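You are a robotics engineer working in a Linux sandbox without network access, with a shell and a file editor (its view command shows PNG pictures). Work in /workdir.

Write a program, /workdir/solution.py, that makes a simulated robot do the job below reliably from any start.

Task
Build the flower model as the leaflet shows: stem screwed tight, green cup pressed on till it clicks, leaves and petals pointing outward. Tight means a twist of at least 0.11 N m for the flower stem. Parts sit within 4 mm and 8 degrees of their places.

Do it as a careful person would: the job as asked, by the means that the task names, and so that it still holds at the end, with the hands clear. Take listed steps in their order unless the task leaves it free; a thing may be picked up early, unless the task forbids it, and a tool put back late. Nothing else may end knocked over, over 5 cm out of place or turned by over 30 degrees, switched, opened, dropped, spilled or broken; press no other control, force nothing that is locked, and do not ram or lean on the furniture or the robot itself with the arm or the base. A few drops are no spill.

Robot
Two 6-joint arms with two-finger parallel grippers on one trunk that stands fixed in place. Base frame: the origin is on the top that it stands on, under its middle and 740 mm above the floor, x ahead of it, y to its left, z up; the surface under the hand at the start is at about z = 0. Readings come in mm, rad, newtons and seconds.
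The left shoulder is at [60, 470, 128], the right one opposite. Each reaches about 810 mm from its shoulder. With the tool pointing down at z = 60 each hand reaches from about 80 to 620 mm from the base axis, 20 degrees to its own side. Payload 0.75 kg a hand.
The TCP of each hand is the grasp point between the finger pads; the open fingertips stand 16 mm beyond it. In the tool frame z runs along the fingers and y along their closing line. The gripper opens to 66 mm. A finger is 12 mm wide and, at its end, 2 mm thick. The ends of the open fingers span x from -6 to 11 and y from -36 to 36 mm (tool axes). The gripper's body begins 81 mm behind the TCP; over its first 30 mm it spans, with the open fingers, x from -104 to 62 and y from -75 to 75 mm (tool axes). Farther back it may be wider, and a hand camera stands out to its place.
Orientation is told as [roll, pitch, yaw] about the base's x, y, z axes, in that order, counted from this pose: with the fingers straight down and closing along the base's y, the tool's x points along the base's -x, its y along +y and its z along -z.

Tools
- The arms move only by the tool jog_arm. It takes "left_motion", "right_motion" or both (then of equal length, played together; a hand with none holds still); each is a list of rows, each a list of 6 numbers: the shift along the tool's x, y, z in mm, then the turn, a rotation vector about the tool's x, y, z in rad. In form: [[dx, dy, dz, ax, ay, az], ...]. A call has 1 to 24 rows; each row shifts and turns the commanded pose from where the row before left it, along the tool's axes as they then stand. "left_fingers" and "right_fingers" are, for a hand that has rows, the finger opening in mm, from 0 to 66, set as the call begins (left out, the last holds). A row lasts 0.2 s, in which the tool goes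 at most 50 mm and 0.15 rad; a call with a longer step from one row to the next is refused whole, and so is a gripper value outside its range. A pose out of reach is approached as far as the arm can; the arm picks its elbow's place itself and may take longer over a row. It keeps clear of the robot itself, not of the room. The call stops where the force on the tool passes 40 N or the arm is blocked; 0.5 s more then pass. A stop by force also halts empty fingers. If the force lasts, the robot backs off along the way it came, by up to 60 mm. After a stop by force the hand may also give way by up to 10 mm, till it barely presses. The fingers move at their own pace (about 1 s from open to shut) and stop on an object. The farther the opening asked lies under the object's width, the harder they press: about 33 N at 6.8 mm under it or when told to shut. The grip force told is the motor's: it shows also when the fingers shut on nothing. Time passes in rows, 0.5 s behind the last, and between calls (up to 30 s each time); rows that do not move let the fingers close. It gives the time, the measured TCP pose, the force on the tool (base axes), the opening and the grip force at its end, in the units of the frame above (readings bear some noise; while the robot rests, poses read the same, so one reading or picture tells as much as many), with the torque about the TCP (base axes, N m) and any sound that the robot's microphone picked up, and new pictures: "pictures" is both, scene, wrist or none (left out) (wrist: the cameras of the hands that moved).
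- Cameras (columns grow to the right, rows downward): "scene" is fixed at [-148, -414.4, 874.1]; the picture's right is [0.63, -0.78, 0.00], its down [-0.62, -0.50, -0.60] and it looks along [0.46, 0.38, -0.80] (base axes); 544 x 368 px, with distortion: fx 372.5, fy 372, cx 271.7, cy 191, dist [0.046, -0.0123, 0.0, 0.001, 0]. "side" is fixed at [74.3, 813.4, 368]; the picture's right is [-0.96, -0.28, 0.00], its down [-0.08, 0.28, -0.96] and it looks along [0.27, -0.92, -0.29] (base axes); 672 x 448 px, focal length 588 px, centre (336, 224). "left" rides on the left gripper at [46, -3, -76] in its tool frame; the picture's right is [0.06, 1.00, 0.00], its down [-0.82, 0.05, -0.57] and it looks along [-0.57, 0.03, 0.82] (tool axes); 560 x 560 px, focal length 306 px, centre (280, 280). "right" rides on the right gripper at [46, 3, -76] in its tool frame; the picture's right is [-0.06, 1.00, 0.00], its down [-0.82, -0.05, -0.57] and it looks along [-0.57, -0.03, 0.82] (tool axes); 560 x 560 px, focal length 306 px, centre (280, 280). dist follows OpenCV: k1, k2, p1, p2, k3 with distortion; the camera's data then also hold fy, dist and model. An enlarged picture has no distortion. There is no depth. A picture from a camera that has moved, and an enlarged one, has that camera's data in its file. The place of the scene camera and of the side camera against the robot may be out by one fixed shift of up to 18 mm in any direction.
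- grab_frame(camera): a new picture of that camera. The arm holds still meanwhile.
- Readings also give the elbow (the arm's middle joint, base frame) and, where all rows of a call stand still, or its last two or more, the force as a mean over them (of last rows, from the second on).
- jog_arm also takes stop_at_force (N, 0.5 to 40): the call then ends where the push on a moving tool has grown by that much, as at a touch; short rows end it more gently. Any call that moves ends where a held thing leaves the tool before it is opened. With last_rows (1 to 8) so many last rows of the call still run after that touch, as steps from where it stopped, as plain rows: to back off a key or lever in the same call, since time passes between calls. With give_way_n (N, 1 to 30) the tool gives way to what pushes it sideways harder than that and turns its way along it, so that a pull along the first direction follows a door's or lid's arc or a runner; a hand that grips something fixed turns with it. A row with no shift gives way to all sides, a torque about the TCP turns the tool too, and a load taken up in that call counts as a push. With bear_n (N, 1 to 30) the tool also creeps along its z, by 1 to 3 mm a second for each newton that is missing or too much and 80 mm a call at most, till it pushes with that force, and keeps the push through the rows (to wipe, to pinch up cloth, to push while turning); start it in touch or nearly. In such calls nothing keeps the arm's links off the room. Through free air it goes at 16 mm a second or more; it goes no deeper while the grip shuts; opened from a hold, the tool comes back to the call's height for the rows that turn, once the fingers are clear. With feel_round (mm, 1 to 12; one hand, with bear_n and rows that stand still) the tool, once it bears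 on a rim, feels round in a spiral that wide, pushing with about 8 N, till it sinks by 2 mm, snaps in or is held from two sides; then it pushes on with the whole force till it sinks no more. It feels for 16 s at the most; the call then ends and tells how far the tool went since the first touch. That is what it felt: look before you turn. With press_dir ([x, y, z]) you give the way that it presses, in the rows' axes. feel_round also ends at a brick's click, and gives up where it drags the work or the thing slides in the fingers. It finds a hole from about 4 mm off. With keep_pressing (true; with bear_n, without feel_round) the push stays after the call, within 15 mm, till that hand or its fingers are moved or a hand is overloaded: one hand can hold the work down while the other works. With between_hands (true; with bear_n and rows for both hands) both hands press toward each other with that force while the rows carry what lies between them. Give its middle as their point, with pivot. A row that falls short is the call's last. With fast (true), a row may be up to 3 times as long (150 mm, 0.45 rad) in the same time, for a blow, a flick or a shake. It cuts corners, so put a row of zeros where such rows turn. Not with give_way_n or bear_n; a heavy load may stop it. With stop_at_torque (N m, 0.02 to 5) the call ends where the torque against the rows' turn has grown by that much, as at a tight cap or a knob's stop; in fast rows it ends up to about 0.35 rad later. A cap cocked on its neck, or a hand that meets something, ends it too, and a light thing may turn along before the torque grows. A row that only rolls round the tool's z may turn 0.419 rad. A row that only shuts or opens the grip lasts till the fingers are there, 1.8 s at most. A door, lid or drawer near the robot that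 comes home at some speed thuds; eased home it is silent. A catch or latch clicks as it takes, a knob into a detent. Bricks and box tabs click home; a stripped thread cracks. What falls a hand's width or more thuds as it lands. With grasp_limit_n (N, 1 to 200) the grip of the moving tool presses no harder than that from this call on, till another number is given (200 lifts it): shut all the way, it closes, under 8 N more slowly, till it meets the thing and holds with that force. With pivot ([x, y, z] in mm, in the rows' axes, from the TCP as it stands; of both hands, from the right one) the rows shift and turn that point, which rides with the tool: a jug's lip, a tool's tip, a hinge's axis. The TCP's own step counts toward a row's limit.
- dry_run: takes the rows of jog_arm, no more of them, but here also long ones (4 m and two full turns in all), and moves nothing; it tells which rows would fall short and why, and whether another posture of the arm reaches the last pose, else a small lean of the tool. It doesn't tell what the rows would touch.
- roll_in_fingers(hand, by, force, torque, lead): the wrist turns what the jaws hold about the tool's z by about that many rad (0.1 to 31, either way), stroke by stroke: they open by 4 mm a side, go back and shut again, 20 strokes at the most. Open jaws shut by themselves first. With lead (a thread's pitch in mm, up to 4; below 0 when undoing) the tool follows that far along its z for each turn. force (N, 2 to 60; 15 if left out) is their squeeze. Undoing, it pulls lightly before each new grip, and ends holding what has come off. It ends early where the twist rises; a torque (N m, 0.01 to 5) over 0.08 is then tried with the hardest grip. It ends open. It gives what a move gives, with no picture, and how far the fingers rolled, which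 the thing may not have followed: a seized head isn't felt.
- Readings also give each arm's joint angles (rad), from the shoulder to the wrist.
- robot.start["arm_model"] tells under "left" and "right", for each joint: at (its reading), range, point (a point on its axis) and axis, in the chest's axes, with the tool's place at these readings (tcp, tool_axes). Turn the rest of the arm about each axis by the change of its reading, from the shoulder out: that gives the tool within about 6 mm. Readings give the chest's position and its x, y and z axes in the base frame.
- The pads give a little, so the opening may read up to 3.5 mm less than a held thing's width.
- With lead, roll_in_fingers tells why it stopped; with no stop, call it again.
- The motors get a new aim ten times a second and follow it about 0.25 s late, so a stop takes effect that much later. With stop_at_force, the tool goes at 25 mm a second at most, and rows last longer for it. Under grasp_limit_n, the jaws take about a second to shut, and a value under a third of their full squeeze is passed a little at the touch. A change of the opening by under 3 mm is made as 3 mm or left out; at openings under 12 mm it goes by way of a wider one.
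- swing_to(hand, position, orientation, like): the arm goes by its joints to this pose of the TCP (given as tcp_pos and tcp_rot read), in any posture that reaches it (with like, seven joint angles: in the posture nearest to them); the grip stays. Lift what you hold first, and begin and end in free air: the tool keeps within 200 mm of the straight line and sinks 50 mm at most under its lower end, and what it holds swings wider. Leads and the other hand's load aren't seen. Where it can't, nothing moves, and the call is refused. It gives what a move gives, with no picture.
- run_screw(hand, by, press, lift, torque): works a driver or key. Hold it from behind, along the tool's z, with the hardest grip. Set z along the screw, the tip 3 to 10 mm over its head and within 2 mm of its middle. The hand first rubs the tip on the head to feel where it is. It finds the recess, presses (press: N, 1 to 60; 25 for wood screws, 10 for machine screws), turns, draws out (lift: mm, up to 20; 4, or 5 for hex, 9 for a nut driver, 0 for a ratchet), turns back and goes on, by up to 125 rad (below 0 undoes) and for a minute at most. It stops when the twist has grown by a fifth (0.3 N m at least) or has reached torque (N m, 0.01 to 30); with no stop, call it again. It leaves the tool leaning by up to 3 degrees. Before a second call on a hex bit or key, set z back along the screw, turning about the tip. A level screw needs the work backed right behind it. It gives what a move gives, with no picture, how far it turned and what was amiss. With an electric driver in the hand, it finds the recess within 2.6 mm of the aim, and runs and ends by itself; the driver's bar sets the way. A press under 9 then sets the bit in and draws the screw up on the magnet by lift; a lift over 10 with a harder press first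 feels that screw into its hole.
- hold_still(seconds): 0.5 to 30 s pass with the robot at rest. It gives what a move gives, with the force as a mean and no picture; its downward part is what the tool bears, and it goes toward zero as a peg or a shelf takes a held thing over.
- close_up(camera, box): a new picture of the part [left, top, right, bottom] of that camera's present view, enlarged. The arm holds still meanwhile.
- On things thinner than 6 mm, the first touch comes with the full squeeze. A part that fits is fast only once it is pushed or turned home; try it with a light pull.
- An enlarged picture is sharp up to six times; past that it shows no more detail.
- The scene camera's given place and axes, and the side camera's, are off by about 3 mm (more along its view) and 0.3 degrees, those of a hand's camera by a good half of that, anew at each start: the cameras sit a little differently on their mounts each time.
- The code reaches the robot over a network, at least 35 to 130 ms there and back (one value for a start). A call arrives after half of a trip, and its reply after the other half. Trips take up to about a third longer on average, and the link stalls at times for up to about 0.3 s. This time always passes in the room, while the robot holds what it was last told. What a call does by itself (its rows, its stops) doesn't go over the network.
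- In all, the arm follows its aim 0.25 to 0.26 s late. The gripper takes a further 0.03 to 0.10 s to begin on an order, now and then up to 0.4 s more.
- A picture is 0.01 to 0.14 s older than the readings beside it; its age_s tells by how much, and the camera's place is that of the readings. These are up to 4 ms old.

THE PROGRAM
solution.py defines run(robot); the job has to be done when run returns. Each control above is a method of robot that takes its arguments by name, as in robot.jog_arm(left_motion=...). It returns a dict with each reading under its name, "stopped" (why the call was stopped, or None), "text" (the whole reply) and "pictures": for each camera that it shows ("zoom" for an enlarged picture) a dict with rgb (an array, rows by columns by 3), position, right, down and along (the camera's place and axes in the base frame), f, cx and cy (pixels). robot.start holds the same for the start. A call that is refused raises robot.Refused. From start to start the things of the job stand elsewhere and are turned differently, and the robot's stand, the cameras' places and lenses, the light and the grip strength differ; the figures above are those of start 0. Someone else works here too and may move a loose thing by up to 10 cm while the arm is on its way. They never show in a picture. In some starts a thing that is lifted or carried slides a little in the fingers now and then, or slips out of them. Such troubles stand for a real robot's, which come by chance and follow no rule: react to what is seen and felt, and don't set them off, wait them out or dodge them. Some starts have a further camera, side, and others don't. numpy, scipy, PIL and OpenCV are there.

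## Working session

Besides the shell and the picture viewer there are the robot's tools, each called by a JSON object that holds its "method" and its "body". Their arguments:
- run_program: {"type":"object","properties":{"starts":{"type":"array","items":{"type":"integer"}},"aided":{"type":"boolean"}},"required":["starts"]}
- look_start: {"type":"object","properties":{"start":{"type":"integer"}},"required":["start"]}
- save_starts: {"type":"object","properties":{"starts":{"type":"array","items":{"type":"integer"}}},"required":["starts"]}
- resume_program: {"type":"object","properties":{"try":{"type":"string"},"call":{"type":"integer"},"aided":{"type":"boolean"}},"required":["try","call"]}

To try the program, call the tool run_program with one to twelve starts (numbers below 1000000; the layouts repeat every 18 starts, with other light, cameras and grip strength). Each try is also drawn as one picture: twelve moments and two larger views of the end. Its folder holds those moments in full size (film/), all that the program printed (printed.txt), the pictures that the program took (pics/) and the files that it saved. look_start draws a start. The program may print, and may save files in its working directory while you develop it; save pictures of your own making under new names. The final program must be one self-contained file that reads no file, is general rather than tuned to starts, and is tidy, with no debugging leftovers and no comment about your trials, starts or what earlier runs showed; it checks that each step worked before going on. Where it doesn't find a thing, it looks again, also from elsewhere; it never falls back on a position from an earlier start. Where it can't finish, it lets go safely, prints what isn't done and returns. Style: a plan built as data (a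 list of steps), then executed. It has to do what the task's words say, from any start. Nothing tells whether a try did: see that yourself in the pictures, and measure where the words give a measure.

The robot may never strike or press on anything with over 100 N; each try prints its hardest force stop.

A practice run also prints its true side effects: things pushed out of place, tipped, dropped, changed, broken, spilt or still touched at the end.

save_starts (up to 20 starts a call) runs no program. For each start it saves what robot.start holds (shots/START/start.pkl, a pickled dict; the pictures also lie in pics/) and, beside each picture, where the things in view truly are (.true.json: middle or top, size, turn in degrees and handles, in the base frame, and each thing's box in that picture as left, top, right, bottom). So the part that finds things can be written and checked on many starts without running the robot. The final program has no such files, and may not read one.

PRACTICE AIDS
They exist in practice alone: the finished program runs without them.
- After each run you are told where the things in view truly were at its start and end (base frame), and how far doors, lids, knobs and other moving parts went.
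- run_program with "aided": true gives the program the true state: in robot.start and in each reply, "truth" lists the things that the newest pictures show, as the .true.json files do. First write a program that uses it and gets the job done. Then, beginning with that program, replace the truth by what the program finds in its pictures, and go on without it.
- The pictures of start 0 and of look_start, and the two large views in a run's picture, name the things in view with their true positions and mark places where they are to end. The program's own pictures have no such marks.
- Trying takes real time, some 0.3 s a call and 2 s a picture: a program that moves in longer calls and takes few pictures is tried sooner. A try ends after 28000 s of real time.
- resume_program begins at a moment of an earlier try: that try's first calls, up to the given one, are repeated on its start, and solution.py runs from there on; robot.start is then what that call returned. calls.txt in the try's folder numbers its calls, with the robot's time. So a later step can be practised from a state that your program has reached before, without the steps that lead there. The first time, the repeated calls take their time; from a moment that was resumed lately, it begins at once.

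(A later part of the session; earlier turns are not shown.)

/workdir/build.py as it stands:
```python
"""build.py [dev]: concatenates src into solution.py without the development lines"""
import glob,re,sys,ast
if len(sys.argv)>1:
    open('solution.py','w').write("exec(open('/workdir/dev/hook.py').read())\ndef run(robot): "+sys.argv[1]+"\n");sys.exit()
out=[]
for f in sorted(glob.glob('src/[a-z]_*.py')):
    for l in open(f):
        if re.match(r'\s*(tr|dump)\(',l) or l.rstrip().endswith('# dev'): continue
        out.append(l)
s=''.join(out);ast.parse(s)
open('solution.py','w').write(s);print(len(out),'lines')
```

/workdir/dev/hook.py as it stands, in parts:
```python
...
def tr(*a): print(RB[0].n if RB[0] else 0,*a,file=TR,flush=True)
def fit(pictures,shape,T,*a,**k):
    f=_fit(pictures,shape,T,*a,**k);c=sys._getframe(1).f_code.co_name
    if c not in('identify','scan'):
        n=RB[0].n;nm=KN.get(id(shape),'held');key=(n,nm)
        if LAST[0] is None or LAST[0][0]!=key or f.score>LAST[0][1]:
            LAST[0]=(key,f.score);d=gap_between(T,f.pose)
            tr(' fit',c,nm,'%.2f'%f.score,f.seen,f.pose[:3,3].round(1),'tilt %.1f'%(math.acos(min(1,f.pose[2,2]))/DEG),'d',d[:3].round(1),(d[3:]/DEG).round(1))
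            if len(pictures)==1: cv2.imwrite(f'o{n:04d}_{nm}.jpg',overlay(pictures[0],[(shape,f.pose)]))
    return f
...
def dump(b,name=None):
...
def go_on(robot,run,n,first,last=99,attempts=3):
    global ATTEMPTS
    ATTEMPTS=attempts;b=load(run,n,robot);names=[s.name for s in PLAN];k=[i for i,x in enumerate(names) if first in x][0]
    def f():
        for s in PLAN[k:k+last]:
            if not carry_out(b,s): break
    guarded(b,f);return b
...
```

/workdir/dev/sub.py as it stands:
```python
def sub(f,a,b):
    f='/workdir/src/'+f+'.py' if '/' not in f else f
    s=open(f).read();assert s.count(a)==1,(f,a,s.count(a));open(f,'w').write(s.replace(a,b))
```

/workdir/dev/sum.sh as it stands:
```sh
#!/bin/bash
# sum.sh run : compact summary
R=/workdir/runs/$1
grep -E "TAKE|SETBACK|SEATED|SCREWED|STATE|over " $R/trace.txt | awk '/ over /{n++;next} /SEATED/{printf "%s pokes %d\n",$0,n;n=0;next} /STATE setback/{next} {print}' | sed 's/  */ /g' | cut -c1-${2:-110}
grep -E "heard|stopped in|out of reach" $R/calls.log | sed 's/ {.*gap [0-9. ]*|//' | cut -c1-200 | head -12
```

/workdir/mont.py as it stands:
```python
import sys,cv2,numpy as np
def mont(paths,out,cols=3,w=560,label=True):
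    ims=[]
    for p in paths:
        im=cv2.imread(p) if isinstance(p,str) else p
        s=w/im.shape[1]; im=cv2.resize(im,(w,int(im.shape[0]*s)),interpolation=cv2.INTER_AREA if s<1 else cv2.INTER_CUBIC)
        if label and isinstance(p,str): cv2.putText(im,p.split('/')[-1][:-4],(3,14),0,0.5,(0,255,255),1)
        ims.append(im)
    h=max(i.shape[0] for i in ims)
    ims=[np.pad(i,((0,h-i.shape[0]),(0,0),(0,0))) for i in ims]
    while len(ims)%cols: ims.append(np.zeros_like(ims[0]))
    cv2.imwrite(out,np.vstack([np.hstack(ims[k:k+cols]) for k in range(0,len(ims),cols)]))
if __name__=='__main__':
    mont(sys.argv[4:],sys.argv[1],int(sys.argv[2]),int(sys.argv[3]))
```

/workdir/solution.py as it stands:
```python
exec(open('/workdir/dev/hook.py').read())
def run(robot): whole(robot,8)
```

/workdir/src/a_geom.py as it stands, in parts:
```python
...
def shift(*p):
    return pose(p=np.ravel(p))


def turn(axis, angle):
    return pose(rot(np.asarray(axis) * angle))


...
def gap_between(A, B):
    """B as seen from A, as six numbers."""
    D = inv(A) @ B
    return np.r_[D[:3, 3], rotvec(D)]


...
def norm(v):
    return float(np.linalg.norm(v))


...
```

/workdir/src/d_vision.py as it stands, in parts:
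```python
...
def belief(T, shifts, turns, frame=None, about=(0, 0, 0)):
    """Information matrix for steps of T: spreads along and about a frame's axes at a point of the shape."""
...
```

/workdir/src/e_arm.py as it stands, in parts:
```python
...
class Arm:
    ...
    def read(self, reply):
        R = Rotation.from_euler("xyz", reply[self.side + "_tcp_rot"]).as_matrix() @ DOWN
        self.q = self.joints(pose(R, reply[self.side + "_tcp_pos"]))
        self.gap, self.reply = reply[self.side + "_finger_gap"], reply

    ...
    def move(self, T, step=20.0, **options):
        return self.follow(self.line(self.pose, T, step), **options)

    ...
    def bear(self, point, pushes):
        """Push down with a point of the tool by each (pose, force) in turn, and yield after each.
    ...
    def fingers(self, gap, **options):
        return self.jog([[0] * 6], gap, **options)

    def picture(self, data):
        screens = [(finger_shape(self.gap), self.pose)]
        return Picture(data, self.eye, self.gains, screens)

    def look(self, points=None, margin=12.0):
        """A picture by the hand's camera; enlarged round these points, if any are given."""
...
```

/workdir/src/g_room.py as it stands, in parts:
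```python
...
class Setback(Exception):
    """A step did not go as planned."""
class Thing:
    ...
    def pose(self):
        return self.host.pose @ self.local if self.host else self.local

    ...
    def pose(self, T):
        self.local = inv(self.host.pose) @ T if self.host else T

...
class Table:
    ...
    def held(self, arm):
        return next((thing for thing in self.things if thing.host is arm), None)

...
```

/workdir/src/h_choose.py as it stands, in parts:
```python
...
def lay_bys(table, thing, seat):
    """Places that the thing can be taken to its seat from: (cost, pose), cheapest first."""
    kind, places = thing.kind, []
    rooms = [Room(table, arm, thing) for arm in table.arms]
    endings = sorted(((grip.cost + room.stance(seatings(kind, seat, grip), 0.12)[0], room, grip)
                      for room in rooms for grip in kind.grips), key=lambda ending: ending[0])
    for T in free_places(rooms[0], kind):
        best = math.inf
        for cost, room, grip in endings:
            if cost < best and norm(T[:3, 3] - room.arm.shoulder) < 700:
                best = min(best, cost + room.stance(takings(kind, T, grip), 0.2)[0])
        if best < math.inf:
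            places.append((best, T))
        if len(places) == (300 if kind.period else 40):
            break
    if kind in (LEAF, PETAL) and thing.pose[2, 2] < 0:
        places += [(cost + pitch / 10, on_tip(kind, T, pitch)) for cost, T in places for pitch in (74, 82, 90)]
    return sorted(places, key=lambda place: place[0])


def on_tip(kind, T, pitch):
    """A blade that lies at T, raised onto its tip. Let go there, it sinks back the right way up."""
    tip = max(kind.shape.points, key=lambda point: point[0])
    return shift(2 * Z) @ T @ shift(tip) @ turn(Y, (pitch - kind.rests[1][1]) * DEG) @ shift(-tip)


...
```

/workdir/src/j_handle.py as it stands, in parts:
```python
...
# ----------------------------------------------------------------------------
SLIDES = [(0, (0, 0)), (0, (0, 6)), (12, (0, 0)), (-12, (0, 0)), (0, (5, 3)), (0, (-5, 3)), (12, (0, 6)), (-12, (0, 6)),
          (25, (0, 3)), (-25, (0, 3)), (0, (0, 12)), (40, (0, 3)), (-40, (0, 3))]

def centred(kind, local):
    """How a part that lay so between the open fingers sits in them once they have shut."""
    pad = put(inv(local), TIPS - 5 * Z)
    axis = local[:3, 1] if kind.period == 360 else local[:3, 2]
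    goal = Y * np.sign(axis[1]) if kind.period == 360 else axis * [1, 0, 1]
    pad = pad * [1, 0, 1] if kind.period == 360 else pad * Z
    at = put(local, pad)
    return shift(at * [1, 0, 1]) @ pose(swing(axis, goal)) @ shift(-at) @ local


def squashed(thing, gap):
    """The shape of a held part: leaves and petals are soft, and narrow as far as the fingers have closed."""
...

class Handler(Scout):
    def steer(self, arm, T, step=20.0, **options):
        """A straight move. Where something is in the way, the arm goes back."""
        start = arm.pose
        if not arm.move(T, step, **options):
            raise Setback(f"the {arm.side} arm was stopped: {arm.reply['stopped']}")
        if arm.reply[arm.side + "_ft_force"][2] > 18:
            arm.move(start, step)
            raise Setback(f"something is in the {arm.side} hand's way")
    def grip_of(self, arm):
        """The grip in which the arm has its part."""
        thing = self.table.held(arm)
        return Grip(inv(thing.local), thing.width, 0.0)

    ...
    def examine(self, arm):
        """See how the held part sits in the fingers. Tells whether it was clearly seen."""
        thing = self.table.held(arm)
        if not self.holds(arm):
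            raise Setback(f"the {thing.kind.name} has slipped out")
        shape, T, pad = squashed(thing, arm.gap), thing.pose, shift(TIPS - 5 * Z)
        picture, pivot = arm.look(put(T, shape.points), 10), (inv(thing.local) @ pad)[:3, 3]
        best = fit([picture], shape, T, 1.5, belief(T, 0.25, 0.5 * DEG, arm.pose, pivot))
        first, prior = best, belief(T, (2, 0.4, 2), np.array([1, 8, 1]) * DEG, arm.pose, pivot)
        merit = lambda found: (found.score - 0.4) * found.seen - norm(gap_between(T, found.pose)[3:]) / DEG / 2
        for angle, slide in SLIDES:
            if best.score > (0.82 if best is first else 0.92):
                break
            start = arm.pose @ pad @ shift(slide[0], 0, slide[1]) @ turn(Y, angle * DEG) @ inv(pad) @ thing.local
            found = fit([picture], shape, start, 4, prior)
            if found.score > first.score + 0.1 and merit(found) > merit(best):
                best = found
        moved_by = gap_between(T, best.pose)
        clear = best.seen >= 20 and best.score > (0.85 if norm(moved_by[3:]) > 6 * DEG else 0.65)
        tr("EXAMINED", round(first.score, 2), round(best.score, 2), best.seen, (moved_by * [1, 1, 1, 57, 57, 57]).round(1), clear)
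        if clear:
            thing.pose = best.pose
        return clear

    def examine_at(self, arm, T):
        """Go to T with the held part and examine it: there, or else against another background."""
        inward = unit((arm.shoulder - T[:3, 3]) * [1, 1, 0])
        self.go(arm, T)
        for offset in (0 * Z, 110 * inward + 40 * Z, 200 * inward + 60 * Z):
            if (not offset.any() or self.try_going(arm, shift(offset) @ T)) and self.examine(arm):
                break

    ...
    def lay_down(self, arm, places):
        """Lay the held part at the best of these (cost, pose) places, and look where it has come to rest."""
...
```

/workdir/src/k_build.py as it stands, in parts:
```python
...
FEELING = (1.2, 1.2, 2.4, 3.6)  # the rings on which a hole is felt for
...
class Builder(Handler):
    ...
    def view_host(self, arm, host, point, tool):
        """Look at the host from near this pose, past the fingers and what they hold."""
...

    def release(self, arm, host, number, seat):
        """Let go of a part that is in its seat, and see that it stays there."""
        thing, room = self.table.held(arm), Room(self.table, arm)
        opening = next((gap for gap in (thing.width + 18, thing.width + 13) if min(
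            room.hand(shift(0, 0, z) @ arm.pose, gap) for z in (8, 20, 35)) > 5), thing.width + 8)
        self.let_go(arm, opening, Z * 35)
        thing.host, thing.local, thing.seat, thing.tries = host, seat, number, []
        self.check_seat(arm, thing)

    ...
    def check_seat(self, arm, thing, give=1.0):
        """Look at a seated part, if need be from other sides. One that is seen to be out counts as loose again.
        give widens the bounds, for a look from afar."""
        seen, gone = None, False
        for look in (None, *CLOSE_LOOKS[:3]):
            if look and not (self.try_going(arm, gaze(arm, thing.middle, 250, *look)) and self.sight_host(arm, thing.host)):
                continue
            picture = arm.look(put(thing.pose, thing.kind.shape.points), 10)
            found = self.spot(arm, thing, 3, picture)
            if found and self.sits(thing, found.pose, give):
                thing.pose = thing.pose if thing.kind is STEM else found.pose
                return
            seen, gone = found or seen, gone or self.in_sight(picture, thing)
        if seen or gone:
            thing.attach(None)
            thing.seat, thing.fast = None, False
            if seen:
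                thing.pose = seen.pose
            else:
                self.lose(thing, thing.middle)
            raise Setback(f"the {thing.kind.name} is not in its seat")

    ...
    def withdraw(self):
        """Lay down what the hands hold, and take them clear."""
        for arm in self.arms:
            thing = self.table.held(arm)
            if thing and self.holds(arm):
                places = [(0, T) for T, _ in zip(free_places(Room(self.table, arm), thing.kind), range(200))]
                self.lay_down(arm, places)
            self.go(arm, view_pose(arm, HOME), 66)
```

```bash
cd /workdir && rm -f v/*; awk '$1>=603 && $1<=700' runs/064_start32/trace.txt | grep -vE "bear| k " | sed 's/  */ /g' | cut -c1-140 | head -24; awk '$1>=610 && $1<=616' runs/064_start32/calls.log | cut -c1-170; python3 mont.py v/a.png 4 400 $(ls runs/064_start32/o06[01]*_pistil.jpg | tail -3) runs/064_start32/o0622_pistil.jpg
```

```text
606 fit spot pistil 0.94 261 [ 322.9 -384.4 20.7] tilt 0.8 d [-2.4 1.7 -3.5] [-0.4 -0.1 -1.7]
609 fit spot pistil 0.89 270 [ 322.6 -384. 20.5] tilt 0.9 d [-0.2 0.4 -0.2] [-0.1 0.2 4. ]
614 TAKE pistil right cost 1.3 lean 29 off [ 6.9 1.3 22.8] gap 24.8
616 fit examine pistil 0.20 239 [ 325.8 -385. 41.4] tilt 0.9 d [-0.1 0. -0.1] [0.1 0.2 0. ]
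616 fit examine pistil 0.33 238 [ 325.6 -385.7 40.6] tilt 0.6 d [-0.4 -0.6 -0.9] [ 1.1 -0.1 -0. ]
616 fit examine pistil 0.39 239 [ 326.9 -382.3 37.6] tilt 3.3 d [-0.3 0. 1.3] [ 3.8 -1.3 0. ]
616 fit examine pistil 0.41 234 [ 326. -384.2 41.3] tilt 10.3 d [-1.2 -1.5 -0.7] [-0.1 1.9 -0.1]
616 fit examine pistil 0.44 195 [ 327.2 -382. 42.1] tilt 23.1 d [-1.2 -2.1 2. ] [-0.3 2. -0.1]
616 EXAMINED 0.2 0.41 234 [ 0.1 0.7 -0.2 10.2 -4.1 0.1] False
616 view 0.62 [0. 0. 0.]
620 fit spot cup 0.91 164 [350.5 10.3 174.3] tilt 1.4 d [ 0.9 0.1 -0. ] [ 0.2 -0.5 -0.1]
622 fit examine pistil 0.23 239 [350.8 9.1 214.8] tilt 1.3 d [-0.1 -0. -0.2] [0. 0.1 0. ]
622 fit examine pistil 0.38 242 [349.7 7.8 214.8] tilt 2.6 d [-1.1 -1.4 -0.2] [ 1.3 -0. 0. ]
622 fit examine pistil 0.43 193 [352.7 11.9 215.9] tilt 25.0 d [-1. -2. 2.2] [-0.5 1.9 -0.1]
622 EXAMINED 0.23 0.43 193 [ 1.8 2.8 0.8 21. -10.6 0.2] False
624 fit examine pistil 0.24 239 [292.2 -83.5 255.2] tilt 1.3 d [-0.1 0. -0.2] [0.1 0.3 0. ]
624 fit examine pistil 0.37 250 [291.9 -84. 254.7] tilt 3.9 d [-0.4 -0.5 -0.7] [ 2.6 -0.8 -0. ]
624 fit examine pistil 0.38 241 [293.6 -81.3 252.3] tilt 5.8 d [-0.3 -0.5 2. ] [ 4.2 -1.9 -0.1]
624 fit examine pistil 0.40 231 [292.4 -82.7 255.7] tilt 14.1 d [-1.2 -1.4 -0.3] [ 1.5 1.1 -0.1]
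624 fit examine pistil 0.45 206 [293.9 -81. 256.3] tilt 24.1 d [-1.2 -2.2 2.3] [-1.1 2.4 -0.1]
624 EXAMINED 0.24 0.45 206 [ 1.6 2.5 0.8 20.4 -10.1 0.2] False
626 fit examine pistil 0.25 239 [ 246. -161.4 273.7] tilt 1.4 d [-0.2 -0. -0.4] [0.1 0.2 0. ]
626 fit examine pistil 0.39 251 [ 245.7 -161.8 273.4] tilt 4.3 d [-0.4 -0.4 -0.7] [ 2.9 -1. -0. ]
626 fit examine pistil 0.43 233 [ 246. -160.7 274.5] tilt 14.5 d [-1.3 -1.4 -0.1] [1.8 0.8 0. ]
610 t=846.5 jog_arm {'right_motion': 2} pos [314.6, -398.8, 54.4] F [-5.2, 1.8, -0.8] M [-0.02, -0.13, -0.12] gap 44.5 0.0 | 
611 t=848.0 jog_arm {'right_motion': 4} pos [319.0, -390.5, 39.0] F [1.2, -1.3, 3.5] M [0.02, 0.14, 0.17] gap 44.5 0.1 | 
612 t=848.8 jog_arm {'right_motion': 1} pos [316.7, -389.4, 37.9] F [-0.8, 0.6, 2.3] M [-0.03, -0.14, -0.08] gap 44.5 0.0 | 
613 t=849.6 jog_arm {'right_motion': 1} pos [319.0, -391.1, 39.3] F [0.2, -0.4, -5.5] M [0.09, 0.05, -0.03] gap 44.5 0.1 | 
614 t=850.8 jog_arm {'right_motion': 1, 'grasp_limit_n': 200, 'right_fingers': 0.0} pos [321.2, -391.4, 41.4] F [-1.7, 0.3, 0.9] M [0.03, -0.02, -0.05] gap 24.8 32.9 | 
615 t=852.3 jog_arm {'right_motion': 4} pos [321.6, -392.3, 60.2] F [0.7, 0.8, -5.2] M [-0.02, -0.16, -0.1] gap 24.8 32.8 | 
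616 t=None close_up {'camera': 'right', 'box': [126, 136, 432, 442]} 
```

View /workdir/v/a.png

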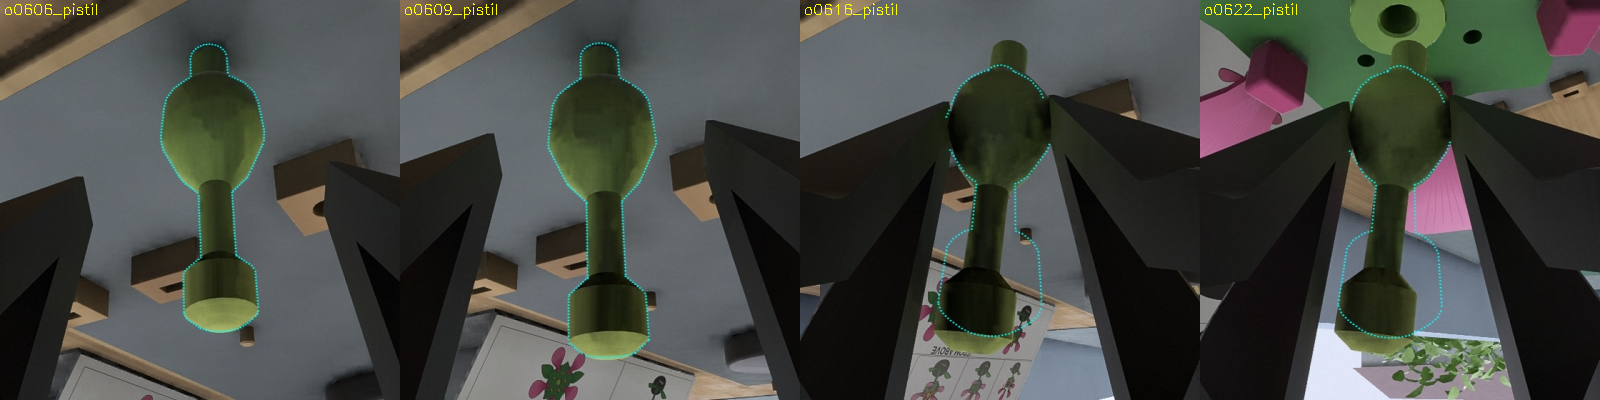

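```bash
cd /workdir && rm -f v/*; python3 mont.py v/a.png 4 400 runs/058_start1/o077[468]_stamen.jpg runs/049_start0/o0696_stamen.jpg runs/062_start20/o067[15]_stamen.jpg runs/064_start30/o0552_stamen.jpg runs/058_start7/o0807_stamen.jpg; sed -n 1,75p src/d_vision.py
```

```text
# ----------------------------------------------------------------------------
# Vision: a shape's pose is found by drawing its outline onto the edges in a picture.
# ----------------------------------------------------------------------------
def hue_chroma(rgb):
    r, g, b = rgb[..., 0], rgb[..., 1], rgb[..., 2]
    level = (r + g + b) / 3 + 8
    u, v = (r - g) / level, ((r + g) / 2 - b) / level
    return np.arctan2(v, u) / DEG, np.hypot(u, v)


PAINT_TABLE = np.array([p or (0, 999, -1, 9, np.nan) for p in PAINTS.values()], float)


def likeness(hue, chroma, paint):
    """0..1: how well colours agree with a paint (an index, or an array of them)."""
    centre, width, least, most = (PAINT_TABLE[paint, k] for k in range(4))
    return (ramp(width - np.abs(wrap(hue - centre, 360)), -7, 7)
            * ramp(chroma - least, -0.05, 0.05) * ramp(most - chroma, -0.08, 0.08))


class Picture:
    """A picture without distortion. Its eye is the camera's pose in the frame that fits work in."""

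    def __init__(self, data, eye, gains=(1, 1, 1), screens=()):
        self.rgb = np.asarray(data["rgb"], np.float32) * np.asarray(gains, np.float32)
        self.f, self.centre = data["f"], np.array([data["cx"], data["cy"]])
        self.size = np.array(self.rgb.shape[1::-1])
        self.eye, self.screens = eye, list(screens)
        self.blurred, self.colours = {}, None

    def project(self, points):
        """Pixels of points that are given in the camera's frame."""
        return self.centre + self.f * points[..., :2] / np.maximum(points[..., 2:], 1.0)

    def pixels(self, points):
        return self.project(put(inv(self.eye), points))

    def rays(self, uv):
        uv = (np.asarray(uv, float) - self.centre) / self.f
        return np.concatenate([uv, np.ones_like(uv[..., :1])], -1) @ self.eye[:3, :3].T

    def on_level(self, uv, z):
        ray = self.rays(uv)
        return self.eye[:3, 3] + ray * (z - self.eye[2, 3]) / np.minimum(ray[..., 2:], -1e-3)

    def inside(self, uv, margin=0):
        return np.all((uv > margin) & (uv < self.size - margin), axis=-1)

    def sample(self, uv, blur=0.8):
        if blur not in self.blurred:
            self.blurred[blur] = cv2.GaussianBlur(self.rgb, (0, 0), blur)
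        uv = (uv - 0.5).astype(np.float32)
        return cv2.remap(self.blurred[blur], uv[..., 0], uv[..., 1], cv2.INTER_LINEAR,
                         borderMode=cv2.BORDER_REPLICATE)

    def mask(self, paint):
        if self.colours is None:
            self.colours = hue_chroma(cv2.GaussianBlur(self.rgb, (0, 0), 1.0))
        return likeness(*self.colours, PAINT[paint]) > 0.5

    def triangles(self, shape, T):
        """Pixels, depths and paints of the faces that the camera sees from the front."""
        T = inv(self.eye) @ T
        points = put(T, shape.points)
        keep = shape.facing(T) & (points[shape.faces, 2].min(1) > 4)
        faces = shape.faces[keep]
        return self.project(points)[faces], points[faces, 2], shape.paint[keep]

    def cover(self, placed):
        """The pixels that these (shape, pose) pairs cover."""
        return filled([corners for item in placed for corners in self.triangles(*item)[0]], self.rgb.shape[:2])
```

View /workdir/v/a.png

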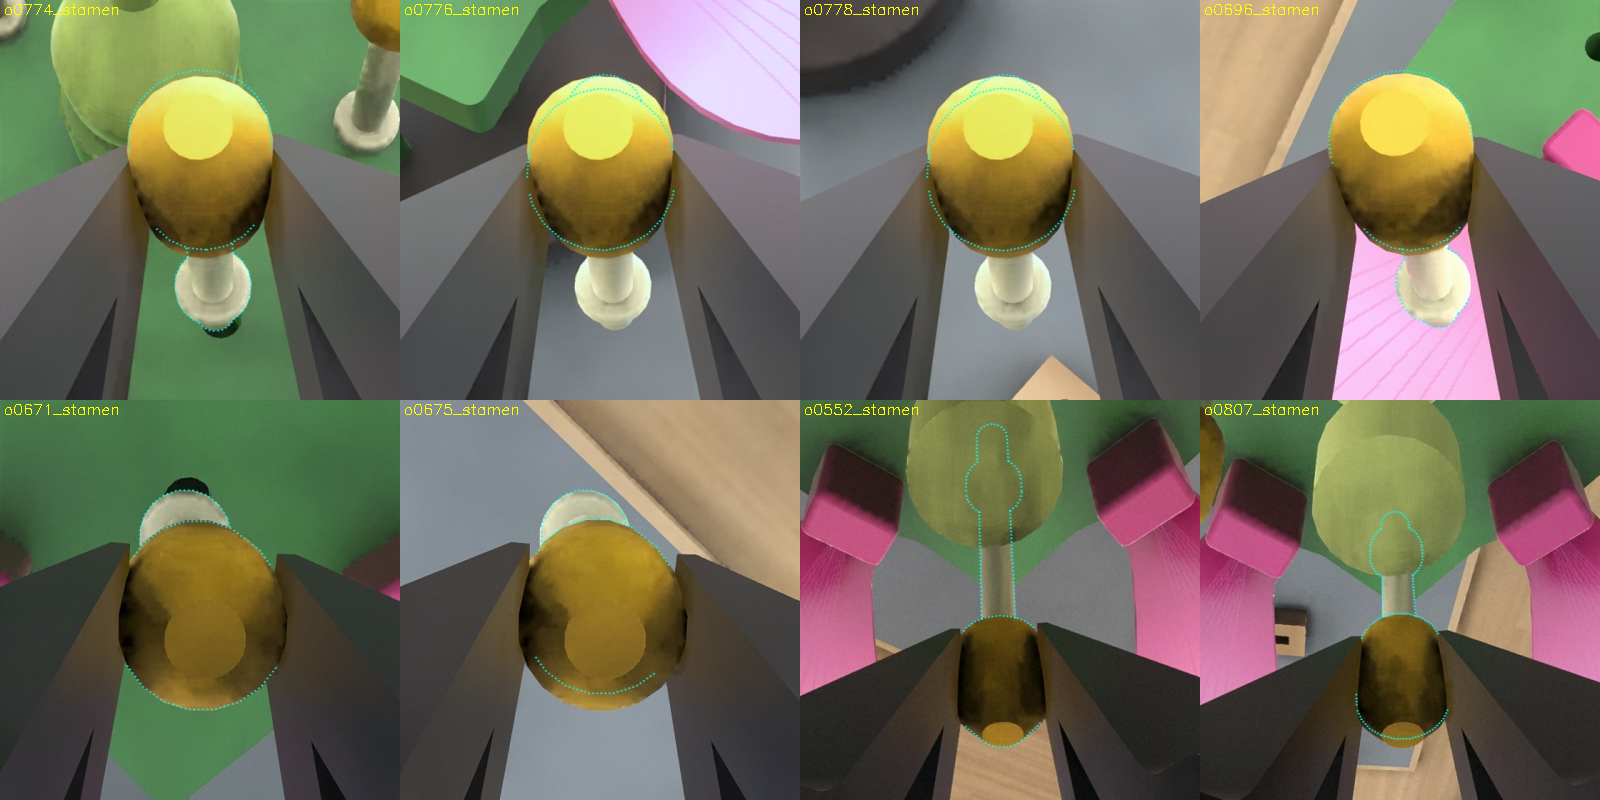

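```bash
cd /workdir && cat > /tmp/e.py <<'E'
exec(open('dev/sub.py').read())
s=open('src/j_handle.py').read()
i=s.index('SLIDES = ');j=s.index('def centred')
s=s[:i]+'''# How a part may have moved in the fingers: turns about the tool's x and y (degrees), slides along its x and z.
SLIPS = [(0, 0, 0, 0), (0, 0, 0, 6), (0, 12, 0, 0), (0, -12, 0, 0), (6, 0, 0, 0), (-6, 0, 0, 0), (0, 0, 5, 3),
         (0, 0, -5, 3), (0, 12, 0, 6), (0, -12, 0, 6), (0, 25, 0, 3), (0, -25, 0, 3), (0, 0, 0, 12), (0, 40, 0, 3),
         (0, -40, 0, 3)]


'''+s[j:]
i=s.index('        shape, T, pad = squashed');j=s.index('    def examine_at')
s=s[:i]+'''        picture = arm.look(put(thing.pose, thing.kind.shape.points), 10)
        tr_examine(picture, thing, arm)  # dev
        found = in_fingers(picture, squashed(thing, arm.gap), thing.pose, arm.pose, 1 if thing.kind.period else 4)
        moved_by = gap_between(thing.pose, found.pose)
        clear = found.seen >= 20 and found.score > (0.85 if norm(moved_by[3:]) > 9 * DEG else 0.65)
        tr("EXAMINED", 0, round(found.score, 2), found.seen, (moved_by * [1, 1, 1, 57, 57, 57]).round(1), clear)
        if clear:
            thing.pose = found.pose
        return clear

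'''+s[j:]
s=s.replace('''class Handler(Scout):''','''def in_fingers(picture, shape, T, tool, sway):
    """Fit a held shape that was at T, and may sway by some degrees toward a finger. Small changes are the likelier."""
    pad = tool @ shift(TIPS - 5 * Z)
    pivot, turns = (inv(T) @ pad)[:3, 3], np.array([sway, 8, sway]) * DEG
    best = still = fit([picture], shape, T, 1.5, belief(T, 0.25, 0.5 * DEG, tool, pivot))
    if still.score > 0.82:
        return still

    def merit(found):
        slide = (put(found.pose, pivot) - pad[:3, 3]) * [3, 3, 1]
        return (found.score - 0.4) * found.seen - norm(gap_between(T, found.pose)[3:]) / DEG / 2 - norm(slide)

    for shifts, (about_x, about_y, x, z) in [(0.4, SLIPS[0])] + [((2, 0.4, 2), slip) for slip in SLIPS]:
        start = pad @ shift(x, 0, z) @ turn(X, about_x * DEG) @ turn(Y, about_y * DEG) @ inv(pad) @ T
        found = fit([picture], shape, start, 4, belief(start, shifts, turns, tool, pivot))
        if found.score > still.score + 0.1 and merit(found) > merit(best):
            best = found
        if best.score > 0.92:
            break
    return best


class Handler(Scout):''')
s=s.replace('about_x, about_y, x, z) in','roll, pitch, x, z) in').replace('turn(X, about_x * DEG) @ turn(Y, about_y * DEG)','turn(X, roll * DEG) @ turn(Y, pitch * DEG)')
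open('src/j_handle.py','w').write(s)

sub('h_choose','''    if kind in (LEAF, PETAL) and thing.pose[2, 2] < 0:
        places += [(cost + pitch / 10, on_tip(kind, T, pitch)) for cost, T in places for pitch in (74, 82, 90)]
    return sorted(places, key=lambda place: place[0])


def on_tip(kind, T, pitch):
    """A blade that lies at T, raised onto its tip. Let go there, it sinks back the right way up."""
    tip = max(kind.shape.points, key=lambda point: point[0])
    return shift(2 * Z) @ T @ shift(tip) @ turn(Y, (pitch - kind.rests[1][1]) * DEG) @ shift(-tip)
''','''    return sorted(places + on_end(thing, places), key=lambda place: place[0])


def on_end(thing, places):
    """These places with the part raised onto one end, for a grip that cannot lay it flat. Let go, it sinks down;
    a blade that is held on its back comes to lie the right way up."""
    kind, points, raised = thing.kind, thing.kind.shape.points, []
    if kind in (LEAF, PETAL):
        end, pitches = points[np.argmax(points[:, 0])], {74: 7.4, 82: 8.2, 90: 9} if thing.pose[2, 2] < 0 else {}
    else:
        end, pitches = Z * points[:, 2].min(), {} if kind is CUP else {60: 20, 45: 22, 30: 24}
    for cost, T in places:
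        for pitch, more in pitches.items():
            U = T @ shift(end) @ turn(Y, (pitch - kind.rests[1][1]) * DEG) @ shift(-end)
            raised.append((cost + more, shift(0, 0, 2 + put(T, points)[:, 2].min() - put(U, points)[:, 2].min()) @ U))
    return raised
''')
sub('k_build','''                self.lay_down(arm, places)
''','''                self.lay_down(arm, places + on_end(thing, places))
''')
s=open('src/k_build.py').read()
i=s.index('        thing = self.table.held(arm)\n        if not seen:');j=s.index('    def release(')
s=s[:i]+'''        self.table.held(arm).tries.append(over(arm, self.grip_of(arm))[0])
        for radius in FEELING:
            if not seen:
                self.view_host(arm, host, seat[:3, 3], over(arm, self.grip_of(arm))[0])
            self.examine_at(arm, over(arm, self.grip_of(arm))[0])
            (tool, spin), seen = over(arm, self.grip_of(arm)), False
            self.go(arm, tool)
            if self.insert(arm, host, seat @ spin, radius):
                return self.release(arm, host, number, seat @ spin)
        raise Setback(f"the {kind.name} does not find its hole")

    def insert(self, arm, host, seat, radius):
        """Bring the held part's tip to its hole, feel round for it under a light push, and push the part home.
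        Tells whether it went in; if not, it is lifted off again."""
        thing = self.table.held(arm)
        kind, depth, tip = thing.kind, thing.kind.depth, Z * thing.kind.shape.points[:, 2].min()
        tool = lambda xy, z: host.pose @ seat @ shift(*xy, z) @ inv(thing.local)
        place = lambda: put(inv(host.pose @ seat) @ thing.pose, tip) - tip
        middle, down = np.zeros(2), {STEM: 5, CUP: 6}.get(kind, 1.5)

        def push(point, steps, goal):
            """Push toward each (place, force) in turn till the part is down to this height. Tells whether it is."""
            pushes = arm.bear(point, [(tool(xy, place()[2]), force) for xy, force in steps])
            return place()[2] < goal or any(place()[2] < goal for _ in pushes)

        for z in (9, 6, 3):
            self.steer(arm, tool(middle, depth + z), 3)
        tr("over", radius, place().round(1))
        if place()[2] > depth + 0.7 and not arm.move(tool(middle, depth - 2), 2, free=False):
            raise Setback(f"the {kind.name} met something: {arm.reply['stopped']}")
        tr("   lower", place().round(1), arm.reply[arm.side + "_ft_force"], arm.gap)
        ring = [radius * np.array([math.cos(a), math.sin(a)]) for a in np.arange(0, 6.2, 0.9 / radius)]
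        steps = [(middle, force) for force in (1, 2, 3, 3, *(6, 9, 12, 14) * (kind is CUP))] + [(xy, 3) for xy in ring]
        entered = push(put(thing.local, tip), steps, depth - (4.5 if kind is CUP else 3.5))
        if entered:
            push(TIPS - 5 * Z, [(place()[:2], force) for force in (3, 3, 3, 4, 5, 6, 7)], down)
        home = entered and place()[2] < down + 4
        tr("   height", entered, round(place()[2], 1))
        arm.move(arm.pose, free=False)
        if not home:
            self.steer(arm, shift(0, 0, depth + 12 - place()[2]) @ arm.pose, 4)
        return home

'''+s[j:]
open('src/k_build.py','w').write(s)
s=open('dev/hook.py').read()
s=s.replace("if c not in('identify','scan'):","if c not in('identify','scan') and RB[0]:")
s+='''
def tr_examine(picture,thing,arm):
    pickle.dump(dict(rgb=picture.rgb.astype(np.float16),f=picture.f,c=picture.centre,eye=picture.eye,tool=arm.pose,gap=arm.gap,local=thing.local,kind=thing.kind.name,width=thing.width),open(f'ex{RB[0].n:04d}.pkl','wb'))
'''
open('dev/hook.py','w').write(s)
E
python3 /tmp/e.py && python3 build.py && sed -n 55,85p src/k_build.py; df -h /workdir | tail -1; du -sh runs
```

```text
2094 lines

    def next_seat(self, kind):
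        """The free seat that is farthest from the parts."""
        host, taken = self.table.one(host_of(kind)), [thing.seat for thing in self.table.seated(kind)]
        shoulder = self.arms[kind is not PETAL].shoulder
        return host, max((k for k in range(kind.count) if k not in taken),
                         key=lambda k: norm((host.pose @ seats(kind)[k])[:3, 3] - shoulder))

    def seating(self, arm, kind, seat, grip):
        """The tool's pose over the seat, and the part's turn on it."""
        _, option = Room(self.table, arm).stance(seatings(kind, seat, grip), 0.04)
        if option is None:
            raise Setback(f"the {kind.name} sits wrongly in the fingers")
        return shift(option[2]) @ option[1], option[4]

    def fit_parts(self, kind, count):
        while len(self.table.seated(kind)) < count:
            self.fit_part(kind)

    def fit_part(self, kind):
        """Take a part, unless a hand has one already, and seat it."""
        host, number = self.next_seat(kind)
        seat = seats(kind)[number]
        over = lambda arm, grip: self.seating(arm, kind, host.pose @ seat, grip)
        for arm in self.arms:
            thing = self.table.held(arm)
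            if thing and (len(thing.tries) > 1 or thing.kind is not kind or not Room(self.table, arm).stance(
                    seatings(kind, host.pose @ seat, self.grip_of(arm)), 0.04)[1]):
                self.lay_down(arm, lay_bys(self.table, thing, host.pose @ seat))
        arm, seen = next(filter(self.table.held, self.arms), None), False
        if arm is None:
/dev/vda        252G  4.3G   77G   6% /
2.7G	runs
```

```bash
cd /workdir && grep STATE runs/064_start32/trace.txt | sed -n '10,13p'; grep -E "STATE put in leaf|STATE screw" runs/064_start26/trace.txt; python3 build.py "go_on(robot,*{31:('064_start31',578,'stamen 1'),26:('064_start26',537,'petal 4'),29:('064_start29',470,'petal 5',1),32:('064_start32',602,'pistil')}[startno()])"
```

```text
518 STATE put in petal 3
550 STATE put in petal 4
602 STATE put in petal 5
709 STATE put in the pistil
219 STATE screw the stem tight
272 STATE put in leaf 1
343 STATE put in leaf 2
```

{"method": "resume_program", "body": {"try": "064_start31", "call": 578}}

```text
start 31: the program ran to its end; ended at 989 s after 189 calls; force stops 0; side effects: none; picture: runs/065_start31/film.png
truly, at the start (base frame, mm): flower model base middle [269.0, 67.0, 26.0], turned -57.0 degrees; model petal middle [128.0, 280.0, 4.0], turned -149.0 degrees; model petal middle [274.0, 429.0, 15.0], turned -137.0 degrees; model petal middle [489.0, 372.0, 8.0], turned 178.0 degrees; model petal middle [291.0, 245.0, 35.0], turned -89.0 degrees; model petal middle [381.0, 247.0, 35.0], turned -89.0 degrees; model leaf middle [459.0, -257.0, 41.0], turned -89.0 degrees; model leaf middle [394.0, -258.0, 41.0], turned -89.0 degrees; model stamen middle [249.0, -114.0, 44.0], turned -89.0 degrees; model stamen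 middle [250.0, -156.0, 44.0], turned -89.0 degrees; model stamen middle [251.0, -198.0, 44.0], turned -89.0 degrees; model stamen middle [251.0, -240.0, 44.0], turned -89.0 degrees; model stamen middle [252.0, -282.0, 44.0], turned -89.0 degrees; model pistil middle [196.0, -65.0, 47.0], turned -143.0 degrees; flower stem middle [302.0, -149.0, 67.0], turned -89.0 degrees; sepal cup middle [396.0, -112.0, 34.0], turned -89.0 degrees
truly, at the end (base frame, mm): flower model base middle [269.0, 65.0, 26.0], turned -57.0 degrees; model petal middle [342.0, 10.0, 184.0], turned -37.0 degrees; model petal middle [238.0, -22.0, 183.0], turned -109.0 degrees; model petal middle [176.0, 67.0, 184.0], turned 179.0 degrees; model petal middle [242.0, 153.0, 185.0], turned 107.0 degrees; model petal middle [344.0, 118.0, 185.0], turned 35.0 degrees; model leaf middle [287.0, -18.0, 50.0], turned -77.0 degrees; model leaf middle [201.0, 117.0, 50.0], turned 143.0 degrees; model stamen middle [279.0, 97.0, 195.0], turned 146.0 degrees; model stamen middle [242.0, 85.0, 194.0], turned 103.0 degrees; model stamen middle [278.0, 33.0, 194.0], turned -105.0 degrees; model stamen middle [241.0, 46.0, 194.0], turned -144.0 degrees; model stamen middle [302.0, 64.0, 194.0], turned -149.0 degrees; model pistil middle [269.0, 64.0, 213.0], turned -124.0 degrees; flower stem middle [269.0, 65.0, 91.0], turned -77.0 degrees; sepal cup middle [262.0, 61.0, 163.0], turned -55.0 degrees
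```

{"method": "resume_program", "body": {"try": "064_start26", "call": 537}}

```text
start 26: the program ran to its end; ended at 1160 s after 283 calls; force stops 0; side effects: none; picture: runs/066_start26/film.png
truly, at the start (base frame, mm): flower model base middle [338.0, 14.0, 26.0], turned -179.0 degrees; model petal middle [244.0, 300.0, 35.0], turned -90.0 degrees; model petal middle [199.0, 155.0, 8.0], turned -4.0 degrees; model petal middle [493.0, 365.0, 4.0], turned 142.0 degrees; model petal middle [284.0, 180.0, 35.0], turned -90.0 degrees; model petal middle [374.0, 180.0, 35.0], turned -90.0 degrees; model leaf middle [444.0, -324.0, 41.0], turned -90.0 degrees; model leaf middle [379.0, -324.0, 41.0], turned -90.0 degrees; model stamen middle [237.0, -179.0, 44.0], turned -90.0 degrees; model stamen middle [237.0, -221.0, 44.0], turned -90.0 degrees; model stamen middle [237.0, -263.0, 44.0], turned -90.0 degrees; model stamen middle [237.0, -305.0, 44.0], turned -90.0 degrees; model stamen middle [237.0, -347.0, 44.0], turned -90.0 degrees; model pistil middle [199.0, -183.0, 47.0], turned 52.0 degrees; flower stem middle [289.0, -214.0, 67.0], turned -90.0 degrees; sepal cup middle [384.0, -179.0, 34.0], turned -90.0 degrees
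truly, at the end (base frame, mm): flower model base middle [338.0, 14.0, 26.0], turned -179.0 degrees; model petal middle [251.0, -18.0, 184.0], turned -160.0 degrees; model petal middle [341.0, -79.0, 183.0], turned -88.0 degrees; model petal middle [427.0, -13.0, 184.0], turned -16.0 degrees; model petal middle [282.0, 86.0, 186.0], turned 128.0 degrees; model petal middle [391.0, 89.0, 186.0], turned 56.0 degrees; model leaf middle [257.0, 41.0, 50.0], turned 161.0 degrees; model leaf middle [418.0, 44.0, 50.0], turned 21.0 degrees; model stamen middle [337.0, 47.0, 195.0], turned -176.0 degrees; model stamen middle [370.0, 24.0, 195.0], turned -146.0 degrees; model stamen middle [306.0, 22.0, 194.0], turned -152.0 degrees; model stamen middle [359.0, -14.0, 194.0], turned -67.0 degrees; model stamen middle [319.0, -16.0, 194.0], turned -64.0 degrees; model pistil middle [338.0, 12.0, 213.0], turned 76.0 degrees; flower stem middle [338.0, 14.0, 91.0], turned -89.0 degrees; sepal cup middle [334.0, 7.0, 163.0], turned -34.0 degrees
```

```bash
cd /workdir && bash dev/sum.sh 065_start31 | cut -c1-100; bash dev/sum.sh 066_start26 | cut -c1-100 | head -8; grep -h EXAM runs/066_start26/trace.txt | head -4
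cat > dev/x_twist.py <<'E'
def twist_test(robot):
    old=Builder.release
    def release(self,arm,host,number,seat):
        start=arm.pose
        for a in list(range(3,31,3)):
            arm.move(host.pose@turn(Z,a*DEG)@inv(host.pose)@start,3)
            r=arm.reply;F=np.array(r[arm.side+'_ft_force']);d=arm.pose[:3,3]-host.pose[:3,3]
            print(a,round(gap_between(start,arm.pose)[5]/DEG,1),F,r[arm.side+'_moment'],r['stopped'])
        arm.fingers(24);arm.move(shift(0,0,40)@arm.pose)
        raise SystemExit
    Builder.release=release
    try: go_on(robot,'064_start26',537,'petal 4',1)
    except SystemExit: pass
E
cat > solution.py <<'E'
exec(open('/workdir/dev/hook.py').read());exec(open('/workdir/dev/x_twist.py').read())
def run(robot): twist_test(robot)
E
```

```text
588 TAKE stamen left cost 3.9 lean 40 off [-26.1 -0.7 50.5] gap 11.5
612 SEATED stamen [-1. -0.3 1.2 -0.1 -0.5 -0.5] pokes 1
612 STATE put in stamen 1
624 TAKE stamen right cost 2.4 lean 45 off [-23.9 -0.8 44.7] gap 11.9
651 SEATED stamen [ 0.8 -0.3 1.1 -0.6 0.9 1. ] pokes 1
651 STATE put in stamen 2
663 TAKE stamen right cost 2.3 lean 42 off [29.6 -0.5 44.8] gap 11.9
684 SEATED stamen [1.6 0.4 0.4 0.2 1.5 7.3] pokes 1
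684 STATE put in stamen 3
695 TAKE stamen right cost 0.5 lean 20 off [17.1 -0.1 53.5] gap 11.9
715 SEATED stamen [ 0.2 -0.2 1.3 1.2 0.4 -0.8] pokes 1
715 STATE put in stamen 4
725 TAKE stamen right cost 0.4 lean 20 off [17.6 0.9 53.7] gap 12.2
749 SEATED stamen [-0.3 0.1 1.3 0.9 0.4 1.3] pokes 1
749 STATE put in stamen 5
753 SEATED leaf [-0.4 -0.4 0.5 -0.2 4.1 -0.2] pokes 0
754 SEATED leaf [ 2. 0.3 -0.2 0.2 4. -0.3] pokes 0
757 SEATED pistil [-0.5 0.8 -0.2 -0.2 -0. -0.3] pokes 0
758 SEATED stamen [-0.3 -1.9 2.1 1. -0.3 -1.6] pokes 0
759 SEATED petal [-0.4 -0.6 -0.6 -0.4 3.5 0.1] pokes 0
760 SEATED petal [-0. 0.6 0.2 0.1 3.9 0.1] pokes 0
761 SEATED stamen [-1.6 -0.2 2.2 -0.5 -1.3 1.1] pokes 0
762 SEATED stamen [-1.8 0.8 1.8 -0.7 -0.6 -3.4] pokes 0
763 SEATED stamen [ 0.8 -0.6 1.9 1.1 -0.3 -7.1] pokes 0
764 SEATED stamen [-1.3 -1.8 1.4 -0.1 -0.7 1.4] pokes 0
765 SEATED petal [ 0.3 -0.8 -0. -0.3 3.4 -0.1] pokes 0
766 SEATED petal [ 1.3 0.3 -0.2 0.1 3.5 -0.3] pokes 0
767 SEATED petal [ 2.1 -0.2 -1.4 -0.4 2.7 -0.7] pokes 0
767 STATE check the flower
549 TAKE petal left cost 2.4 lean 22 off [ 0.6 -0.2 1.2 0.1 0.1 0.3] gap 13.6
570 SEATED petal [ 1.4 -0.4 0.4 0.2 4.9 0.1] pokes 1
570 STATE put in petal 4
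581 TAKE petal left cost 1.8 lean 3 off [-0.1 0.6 -0.5 -0.1 0.1 -0.2] gap 12.0
602 SEATED petal [ 0.7 -0.2 0.6 0.5 3.8 0.1] pokes 1
602 STATE put in petal 5
614 TAKE pistil right cost 1.3 lean 30 off [ 8.2 0.3 22.5] gap 24.0
636 SEATED pistil [-2.2 -0.6 -0.4 0.4 -1.7 -2.5] pokes 1
551 EXAMINED 0 0.99 211 [-2.7 -0.1 -0.6 -0.7  1.6 -0. ] True
557 EXAMINED 0 0.96 210 [-0.2 -0.  -0.3  0.1  0.3  0. ] True
583 EXAMINED 0 0.99 194 [-0.1 -0.   0.1  0.1 -0.1 -0.4] True
588 EXAMINED 0 0.99 194 [-0.1  0.1  0.1  0.   0.2  0.1] True
```

{"method": "resume_program", "body": {"try": "064_start26", "call": 537}}

```text
start 26: the program ran to its end; ended at 849 s after 40 calls; force stops 0; side effects: none; picture: runs/067_start26/film.png
truly, at the start (base frame, mm): flower model base middle [338.0, 14.0, 26.0], turned -179.0 degrees; model petal middle [244.0, 300.0, 35.0], turned -90.0 degrees; model petal middle [199.0, 155.0, 8.0], turned -4.0 degrees; model petal middle [493.0, 365.0, 4.0], turned 142.0 degrees; model petal middle [284.0, 180.0, 35.0], turned -90.0 degrees; model petal middle [374.0, 180.0, 35.0], turned -90.0 degrees; model leaf middle [444.0, -324.0, 41.0], turned -90.0 degrees; model leaf middle [379.0, -324.0, 41.0], turned -90.0 degrees; model stamen middle [237.0, -179.0, 44.0], turned -90.0 degrees; model stamen middle [237.0, -221.0, 44.0], turned -90.0 degrees; model stamen middle [237.0, -263.0, 44.0], turned -90.0 degrees; model stamen middle [237.0, -305.0, 44.0], turned -90.0 degrees; model stamen middle [237.0, -347.0, 44.0], turned -90.0 degrees; model pistil middle [199.0, -183.0, 47.0], turned 52.0 degrees; flower stem middle [289.0, -214.0, 67.0], turned -90.0 degrees; sepal cup middle [384.0, -179.0, 34.0], turned -90.0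 degrees
truly, at the end (base frame, mm): flower model base middle [338.0, 14.0, 26.0], turned -179.0 degrees; model petal middle [275.0, -55.0, 182.0], turned -132.0 degrees; model petal middle [382.0, -67.0, 185.0], turned -60.0 degrees; model petal middle [427.0, 32.0, 187.0], turned 11.0 degrees; model petal middle [284.0, 180.0, 35.0], turned -90.0 degrees; model petal middle [346.0, 105.0, 186.0], turned 83.0 degrees; model leaf middle [257.0, 42.0, 50.0], turned 161.0 degrees; model leaf middle [418.0, 45.0, 50.0], turned 21.0 degrees; model stamen middle [237.0, -179.0, 44.0], turned -90.0 degrees; model stamen middle [237.0, -221.0, 44.0], turned -90.0 degrees; model stamen middle [237.0, -263.0, 44.0], turned -90.0 degrees; model stamen middle [237.0, -305.0, 44.0], turned -90.0 degrees; model stamen middle [237.0, -347.0, 44.0], turned -90.0 degrees; model pistil middle [199.0, -183.0, 47.0], turned 52.0 degrees; flower stem middle [338.0, 14.0, 91.0], turned -89.0 degrees; sepal cup middle [337.0, 6.0, 163.0], turned -7.0 degrees
3 -2.7 [ 11.3 -12.6   3. ] [0.1, 0.04, -0.05] None
6 -5.6 [ 12.3 -11.8   3. ] [0.09, 0.08, -0.08] None
9 -8.3 [ 12.5 -12.2   2. ] [0.06, 0.1, -0.1] None
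12 -11.5 [ 11.4 -11.9   2.8] [0.05, 0.09, -0.12] None
15 -13.8 [  8.9 -10.    0.5] [0.01, -0.14, 0.01] None
18 -17.0 [ 11.2 -11.5   2.7] [0.04, 0.16, -0.11] None
21 -20.0 [ 10.9 -11.2   2.5] [-0.01, 0.16, -0.11] None
24 -22.6 [ 10.5 -10.8   2.8] [0.01, 0.11, -0.08] None
27 -25.2 [ 11.1 -11.1   1.8] [0.05, 0.12, -0.1] None
30 -28.0 [ 10.2 -10.5   2.3] [0.07, 0.12, -0.11] None
```

```bash
cd /workdir && python3 build.py "whole(robot,8)"
```

```text
(no output)
```

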